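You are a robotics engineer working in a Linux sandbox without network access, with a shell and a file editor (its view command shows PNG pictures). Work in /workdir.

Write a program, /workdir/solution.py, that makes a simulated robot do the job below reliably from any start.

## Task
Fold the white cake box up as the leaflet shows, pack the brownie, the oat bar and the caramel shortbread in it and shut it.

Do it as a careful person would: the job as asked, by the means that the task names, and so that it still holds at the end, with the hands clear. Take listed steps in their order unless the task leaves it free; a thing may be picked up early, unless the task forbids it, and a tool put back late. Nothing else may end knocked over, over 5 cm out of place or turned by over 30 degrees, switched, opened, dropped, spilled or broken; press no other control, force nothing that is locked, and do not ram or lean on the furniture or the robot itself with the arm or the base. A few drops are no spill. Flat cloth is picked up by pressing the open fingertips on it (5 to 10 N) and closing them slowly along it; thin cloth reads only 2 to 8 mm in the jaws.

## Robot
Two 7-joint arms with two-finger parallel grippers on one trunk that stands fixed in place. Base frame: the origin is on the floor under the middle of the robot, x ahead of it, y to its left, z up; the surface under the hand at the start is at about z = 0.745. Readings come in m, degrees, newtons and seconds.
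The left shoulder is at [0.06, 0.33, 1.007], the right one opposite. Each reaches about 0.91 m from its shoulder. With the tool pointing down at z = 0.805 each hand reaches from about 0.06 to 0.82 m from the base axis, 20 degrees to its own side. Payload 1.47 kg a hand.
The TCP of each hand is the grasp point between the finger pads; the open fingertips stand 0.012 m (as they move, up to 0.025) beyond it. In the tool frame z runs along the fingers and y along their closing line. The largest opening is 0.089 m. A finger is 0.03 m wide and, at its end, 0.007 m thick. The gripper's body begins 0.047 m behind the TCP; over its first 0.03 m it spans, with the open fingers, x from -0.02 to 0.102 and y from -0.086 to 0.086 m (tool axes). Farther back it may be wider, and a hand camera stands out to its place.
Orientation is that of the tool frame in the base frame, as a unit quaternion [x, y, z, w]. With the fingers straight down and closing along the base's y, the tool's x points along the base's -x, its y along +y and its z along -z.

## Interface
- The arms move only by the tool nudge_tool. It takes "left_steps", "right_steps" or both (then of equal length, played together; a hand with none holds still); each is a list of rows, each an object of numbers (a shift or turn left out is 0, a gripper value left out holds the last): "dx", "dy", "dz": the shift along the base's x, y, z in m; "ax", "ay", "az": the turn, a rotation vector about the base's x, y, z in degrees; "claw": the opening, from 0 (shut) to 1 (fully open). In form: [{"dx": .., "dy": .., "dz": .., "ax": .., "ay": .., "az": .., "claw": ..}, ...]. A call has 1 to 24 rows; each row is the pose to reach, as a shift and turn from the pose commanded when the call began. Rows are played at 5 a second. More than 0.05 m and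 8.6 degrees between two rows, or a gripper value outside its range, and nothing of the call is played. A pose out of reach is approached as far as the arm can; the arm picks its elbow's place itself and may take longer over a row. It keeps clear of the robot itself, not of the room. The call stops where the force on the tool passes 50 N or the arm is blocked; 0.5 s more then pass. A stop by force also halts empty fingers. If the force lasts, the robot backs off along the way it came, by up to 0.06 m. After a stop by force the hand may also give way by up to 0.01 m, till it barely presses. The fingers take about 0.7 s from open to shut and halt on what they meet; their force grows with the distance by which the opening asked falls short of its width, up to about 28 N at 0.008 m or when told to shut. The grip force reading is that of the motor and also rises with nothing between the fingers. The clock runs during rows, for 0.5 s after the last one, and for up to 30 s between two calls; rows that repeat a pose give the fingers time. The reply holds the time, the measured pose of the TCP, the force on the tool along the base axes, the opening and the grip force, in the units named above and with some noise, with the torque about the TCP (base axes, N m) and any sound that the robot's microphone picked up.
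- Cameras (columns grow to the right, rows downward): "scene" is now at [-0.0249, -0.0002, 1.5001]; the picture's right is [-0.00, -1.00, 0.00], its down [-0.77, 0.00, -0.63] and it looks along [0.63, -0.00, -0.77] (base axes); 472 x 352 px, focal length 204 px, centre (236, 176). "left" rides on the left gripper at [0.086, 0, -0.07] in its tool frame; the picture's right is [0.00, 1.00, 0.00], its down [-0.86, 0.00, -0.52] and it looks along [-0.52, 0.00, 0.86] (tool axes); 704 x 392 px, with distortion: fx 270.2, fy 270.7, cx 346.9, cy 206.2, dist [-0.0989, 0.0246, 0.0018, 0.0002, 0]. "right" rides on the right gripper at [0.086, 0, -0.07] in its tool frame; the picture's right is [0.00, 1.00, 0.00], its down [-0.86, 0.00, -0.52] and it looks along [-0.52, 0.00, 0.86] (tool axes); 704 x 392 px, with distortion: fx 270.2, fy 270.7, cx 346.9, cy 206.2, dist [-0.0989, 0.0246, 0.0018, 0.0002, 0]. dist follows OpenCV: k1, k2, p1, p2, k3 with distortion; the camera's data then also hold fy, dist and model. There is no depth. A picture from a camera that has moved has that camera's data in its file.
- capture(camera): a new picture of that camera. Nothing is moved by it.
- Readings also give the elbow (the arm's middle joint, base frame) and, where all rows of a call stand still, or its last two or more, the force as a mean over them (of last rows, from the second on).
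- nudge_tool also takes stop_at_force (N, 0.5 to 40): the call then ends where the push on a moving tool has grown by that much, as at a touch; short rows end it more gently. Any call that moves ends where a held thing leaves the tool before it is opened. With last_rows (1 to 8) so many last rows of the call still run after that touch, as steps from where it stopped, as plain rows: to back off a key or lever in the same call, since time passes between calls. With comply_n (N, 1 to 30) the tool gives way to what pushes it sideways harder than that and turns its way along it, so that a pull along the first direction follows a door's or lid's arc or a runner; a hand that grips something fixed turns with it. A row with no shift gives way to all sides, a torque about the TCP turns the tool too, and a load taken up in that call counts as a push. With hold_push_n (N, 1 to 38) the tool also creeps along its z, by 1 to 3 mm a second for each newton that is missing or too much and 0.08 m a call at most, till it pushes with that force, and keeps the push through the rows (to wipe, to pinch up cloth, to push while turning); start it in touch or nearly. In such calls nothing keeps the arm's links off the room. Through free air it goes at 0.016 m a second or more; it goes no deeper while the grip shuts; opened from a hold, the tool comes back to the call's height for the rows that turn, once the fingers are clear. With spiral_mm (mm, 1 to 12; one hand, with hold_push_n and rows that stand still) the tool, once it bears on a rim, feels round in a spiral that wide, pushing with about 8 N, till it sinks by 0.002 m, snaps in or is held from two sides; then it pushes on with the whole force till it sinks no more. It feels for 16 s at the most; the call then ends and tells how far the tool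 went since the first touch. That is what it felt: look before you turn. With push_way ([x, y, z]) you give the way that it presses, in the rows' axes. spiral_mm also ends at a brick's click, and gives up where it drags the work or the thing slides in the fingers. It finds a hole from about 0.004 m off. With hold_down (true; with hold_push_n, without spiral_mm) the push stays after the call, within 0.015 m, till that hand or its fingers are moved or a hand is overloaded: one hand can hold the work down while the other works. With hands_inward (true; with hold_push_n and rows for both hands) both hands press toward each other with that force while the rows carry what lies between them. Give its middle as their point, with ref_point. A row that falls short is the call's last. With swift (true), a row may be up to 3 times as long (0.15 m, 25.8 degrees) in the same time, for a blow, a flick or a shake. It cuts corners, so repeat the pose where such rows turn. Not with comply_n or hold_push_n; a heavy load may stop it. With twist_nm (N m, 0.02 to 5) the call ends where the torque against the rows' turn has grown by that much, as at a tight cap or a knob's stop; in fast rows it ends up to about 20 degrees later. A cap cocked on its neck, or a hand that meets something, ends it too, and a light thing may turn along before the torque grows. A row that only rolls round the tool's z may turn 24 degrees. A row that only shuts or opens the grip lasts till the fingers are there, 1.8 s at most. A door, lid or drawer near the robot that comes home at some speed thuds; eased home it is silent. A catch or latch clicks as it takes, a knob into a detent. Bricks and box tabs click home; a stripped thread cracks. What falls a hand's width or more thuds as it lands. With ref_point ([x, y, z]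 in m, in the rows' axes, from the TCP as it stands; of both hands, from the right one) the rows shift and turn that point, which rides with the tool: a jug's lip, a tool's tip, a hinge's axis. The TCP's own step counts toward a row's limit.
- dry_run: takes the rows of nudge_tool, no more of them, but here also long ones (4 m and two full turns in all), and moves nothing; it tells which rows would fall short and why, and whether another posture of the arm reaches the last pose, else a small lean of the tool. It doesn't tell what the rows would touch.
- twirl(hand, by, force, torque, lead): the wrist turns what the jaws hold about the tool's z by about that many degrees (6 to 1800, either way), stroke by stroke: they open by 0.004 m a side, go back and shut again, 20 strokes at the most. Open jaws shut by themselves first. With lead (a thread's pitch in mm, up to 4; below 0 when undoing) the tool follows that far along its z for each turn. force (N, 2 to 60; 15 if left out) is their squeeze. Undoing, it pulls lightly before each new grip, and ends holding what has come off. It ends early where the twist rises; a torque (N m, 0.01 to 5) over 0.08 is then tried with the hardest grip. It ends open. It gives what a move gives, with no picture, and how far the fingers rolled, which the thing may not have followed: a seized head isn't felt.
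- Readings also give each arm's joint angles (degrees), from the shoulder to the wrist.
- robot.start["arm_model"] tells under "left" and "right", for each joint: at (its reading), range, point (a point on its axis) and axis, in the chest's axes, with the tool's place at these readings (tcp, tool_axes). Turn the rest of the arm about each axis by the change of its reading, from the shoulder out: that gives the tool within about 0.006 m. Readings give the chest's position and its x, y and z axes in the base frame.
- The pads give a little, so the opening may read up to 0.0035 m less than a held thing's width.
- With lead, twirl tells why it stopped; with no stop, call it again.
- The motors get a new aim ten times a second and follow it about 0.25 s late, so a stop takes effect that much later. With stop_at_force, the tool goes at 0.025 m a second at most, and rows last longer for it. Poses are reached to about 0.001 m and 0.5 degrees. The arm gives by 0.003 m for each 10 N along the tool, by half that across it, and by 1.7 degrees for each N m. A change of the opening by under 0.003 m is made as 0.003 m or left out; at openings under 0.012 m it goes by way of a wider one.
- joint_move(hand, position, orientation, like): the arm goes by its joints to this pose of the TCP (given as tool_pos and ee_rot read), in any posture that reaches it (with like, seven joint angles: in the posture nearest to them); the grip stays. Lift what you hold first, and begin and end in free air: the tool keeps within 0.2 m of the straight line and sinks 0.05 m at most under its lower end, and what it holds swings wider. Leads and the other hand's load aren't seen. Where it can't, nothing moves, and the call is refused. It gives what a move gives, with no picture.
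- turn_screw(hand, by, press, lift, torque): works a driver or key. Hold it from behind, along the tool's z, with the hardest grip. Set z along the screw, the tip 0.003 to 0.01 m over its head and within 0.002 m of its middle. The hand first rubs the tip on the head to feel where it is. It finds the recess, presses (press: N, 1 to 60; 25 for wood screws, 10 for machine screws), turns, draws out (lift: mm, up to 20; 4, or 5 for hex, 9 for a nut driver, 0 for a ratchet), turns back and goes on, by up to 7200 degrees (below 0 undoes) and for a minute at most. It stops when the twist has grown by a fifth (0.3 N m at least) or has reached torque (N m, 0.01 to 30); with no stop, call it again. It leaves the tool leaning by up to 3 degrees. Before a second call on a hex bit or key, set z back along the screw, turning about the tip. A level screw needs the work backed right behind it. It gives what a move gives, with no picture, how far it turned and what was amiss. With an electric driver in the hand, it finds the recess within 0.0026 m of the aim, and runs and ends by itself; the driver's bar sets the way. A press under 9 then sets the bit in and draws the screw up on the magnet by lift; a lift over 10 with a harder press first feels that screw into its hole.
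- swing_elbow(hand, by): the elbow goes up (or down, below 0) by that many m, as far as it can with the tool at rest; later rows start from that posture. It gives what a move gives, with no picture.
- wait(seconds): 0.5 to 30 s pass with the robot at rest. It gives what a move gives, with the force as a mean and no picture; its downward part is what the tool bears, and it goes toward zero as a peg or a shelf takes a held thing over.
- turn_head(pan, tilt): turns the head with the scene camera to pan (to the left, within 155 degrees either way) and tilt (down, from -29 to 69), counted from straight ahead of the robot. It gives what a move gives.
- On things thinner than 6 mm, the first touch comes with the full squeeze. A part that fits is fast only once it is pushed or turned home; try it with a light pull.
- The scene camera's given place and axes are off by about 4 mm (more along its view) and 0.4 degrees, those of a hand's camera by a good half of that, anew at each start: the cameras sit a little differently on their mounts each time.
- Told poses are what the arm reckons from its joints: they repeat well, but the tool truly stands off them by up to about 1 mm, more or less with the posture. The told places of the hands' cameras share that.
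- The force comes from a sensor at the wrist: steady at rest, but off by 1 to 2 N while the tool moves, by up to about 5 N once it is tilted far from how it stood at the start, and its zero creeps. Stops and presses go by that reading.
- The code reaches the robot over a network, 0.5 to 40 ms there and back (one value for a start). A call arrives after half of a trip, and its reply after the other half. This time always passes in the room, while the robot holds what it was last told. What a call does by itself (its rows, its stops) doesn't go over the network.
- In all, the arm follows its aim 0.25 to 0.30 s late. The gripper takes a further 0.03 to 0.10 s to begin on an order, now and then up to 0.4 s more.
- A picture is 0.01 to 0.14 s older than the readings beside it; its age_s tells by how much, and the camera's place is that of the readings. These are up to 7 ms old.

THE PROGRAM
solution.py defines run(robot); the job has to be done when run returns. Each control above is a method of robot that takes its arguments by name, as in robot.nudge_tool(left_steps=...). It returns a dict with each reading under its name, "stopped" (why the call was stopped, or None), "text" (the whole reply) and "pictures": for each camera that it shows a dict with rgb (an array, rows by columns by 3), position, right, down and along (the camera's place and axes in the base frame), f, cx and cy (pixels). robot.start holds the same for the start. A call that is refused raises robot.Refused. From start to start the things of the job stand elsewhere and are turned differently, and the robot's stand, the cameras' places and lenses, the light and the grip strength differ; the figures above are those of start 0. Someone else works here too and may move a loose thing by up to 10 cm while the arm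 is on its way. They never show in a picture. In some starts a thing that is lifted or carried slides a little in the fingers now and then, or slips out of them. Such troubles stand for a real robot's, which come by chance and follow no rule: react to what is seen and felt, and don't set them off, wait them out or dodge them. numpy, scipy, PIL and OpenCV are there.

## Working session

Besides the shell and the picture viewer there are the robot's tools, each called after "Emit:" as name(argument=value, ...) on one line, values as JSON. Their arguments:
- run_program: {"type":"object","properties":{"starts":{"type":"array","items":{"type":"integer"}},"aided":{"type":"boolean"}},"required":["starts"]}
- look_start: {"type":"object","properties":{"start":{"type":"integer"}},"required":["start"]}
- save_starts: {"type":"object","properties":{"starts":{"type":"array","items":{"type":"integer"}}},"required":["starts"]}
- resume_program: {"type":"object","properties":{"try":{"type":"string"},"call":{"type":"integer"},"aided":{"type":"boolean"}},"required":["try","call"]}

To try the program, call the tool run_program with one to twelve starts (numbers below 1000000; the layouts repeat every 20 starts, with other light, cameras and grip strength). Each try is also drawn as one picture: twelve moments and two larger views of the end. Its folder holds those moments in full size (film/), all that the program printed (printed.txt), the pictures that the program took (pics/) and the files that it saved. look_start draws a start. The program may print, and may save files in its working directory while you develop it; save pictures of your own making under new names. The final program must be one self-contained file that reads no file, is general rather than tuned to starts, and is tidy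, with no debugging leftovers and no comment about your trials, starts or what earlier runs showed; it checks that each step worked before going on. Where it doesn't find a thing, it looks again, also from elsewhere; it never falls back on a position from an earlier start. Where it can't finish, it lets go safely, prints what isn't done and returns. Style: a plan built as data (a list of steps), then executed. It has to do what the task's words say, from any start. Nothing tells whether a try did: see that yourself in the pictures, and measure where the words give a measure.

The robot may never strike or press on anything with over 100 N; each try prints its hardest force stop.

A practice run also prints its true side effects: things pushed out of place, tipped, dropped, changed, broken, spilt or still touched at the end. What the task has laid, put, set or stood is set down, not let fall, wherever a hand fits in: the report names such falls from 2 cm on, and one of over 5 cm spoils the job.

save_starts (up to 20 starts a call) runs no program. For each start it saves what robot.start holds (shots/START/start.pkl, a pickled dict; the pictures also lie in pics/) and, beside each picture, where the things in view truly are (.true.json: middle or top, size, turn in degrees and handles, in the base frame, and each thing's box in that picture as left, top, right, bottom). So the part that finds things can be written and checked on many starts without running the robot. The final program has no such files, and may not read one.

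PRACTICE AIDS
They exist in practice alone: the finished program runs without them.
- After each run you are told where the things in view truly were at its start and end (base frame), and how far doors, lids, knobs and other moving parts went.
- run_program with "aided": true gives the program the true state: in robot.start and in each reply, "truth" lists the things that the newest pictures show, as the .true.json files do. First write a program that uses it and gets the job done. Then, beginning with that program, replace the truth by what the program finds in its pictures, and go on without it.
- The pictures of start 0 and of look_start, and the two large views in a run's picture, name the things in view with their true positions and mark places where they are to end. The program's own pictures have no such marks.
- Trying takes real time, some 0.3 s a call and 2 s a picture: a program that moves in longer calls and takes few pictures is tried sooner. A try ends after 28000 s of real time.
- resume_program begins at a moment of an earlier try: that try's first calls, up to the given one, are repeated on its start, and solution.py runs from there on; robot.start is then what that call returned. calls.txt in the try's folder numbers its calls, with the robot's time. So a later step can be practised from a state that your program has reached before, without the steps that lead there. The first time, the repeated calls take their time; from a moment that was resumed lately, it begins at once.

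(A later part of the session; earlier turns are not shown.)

View /workdir/view/m096.png

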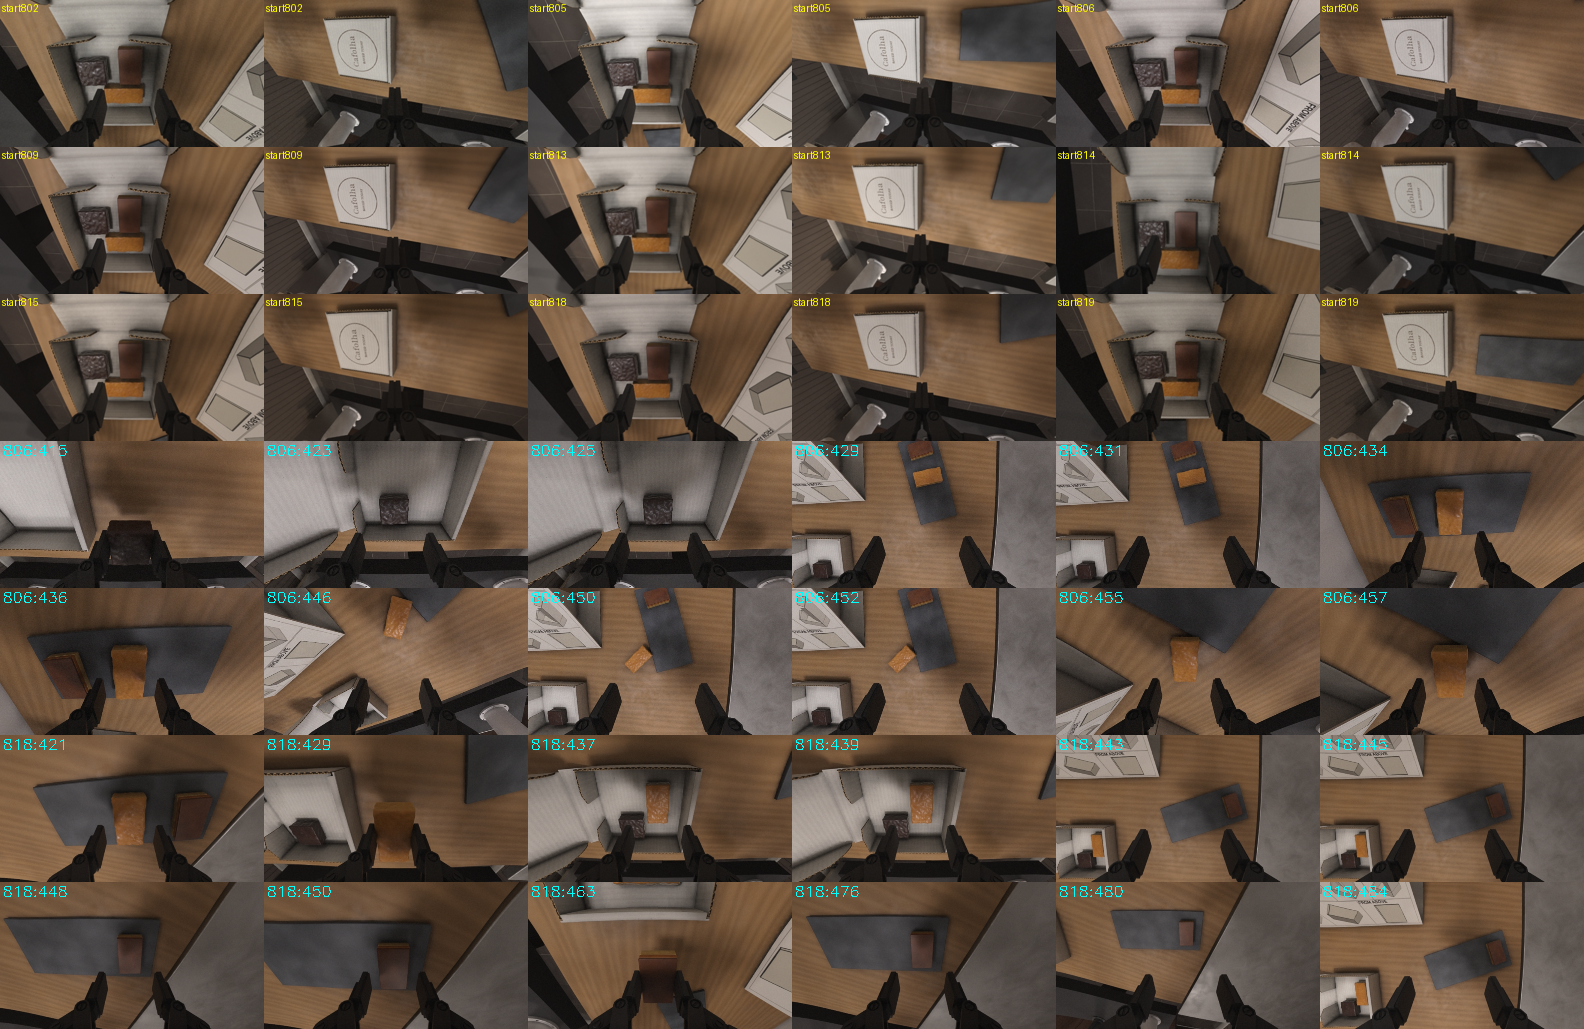

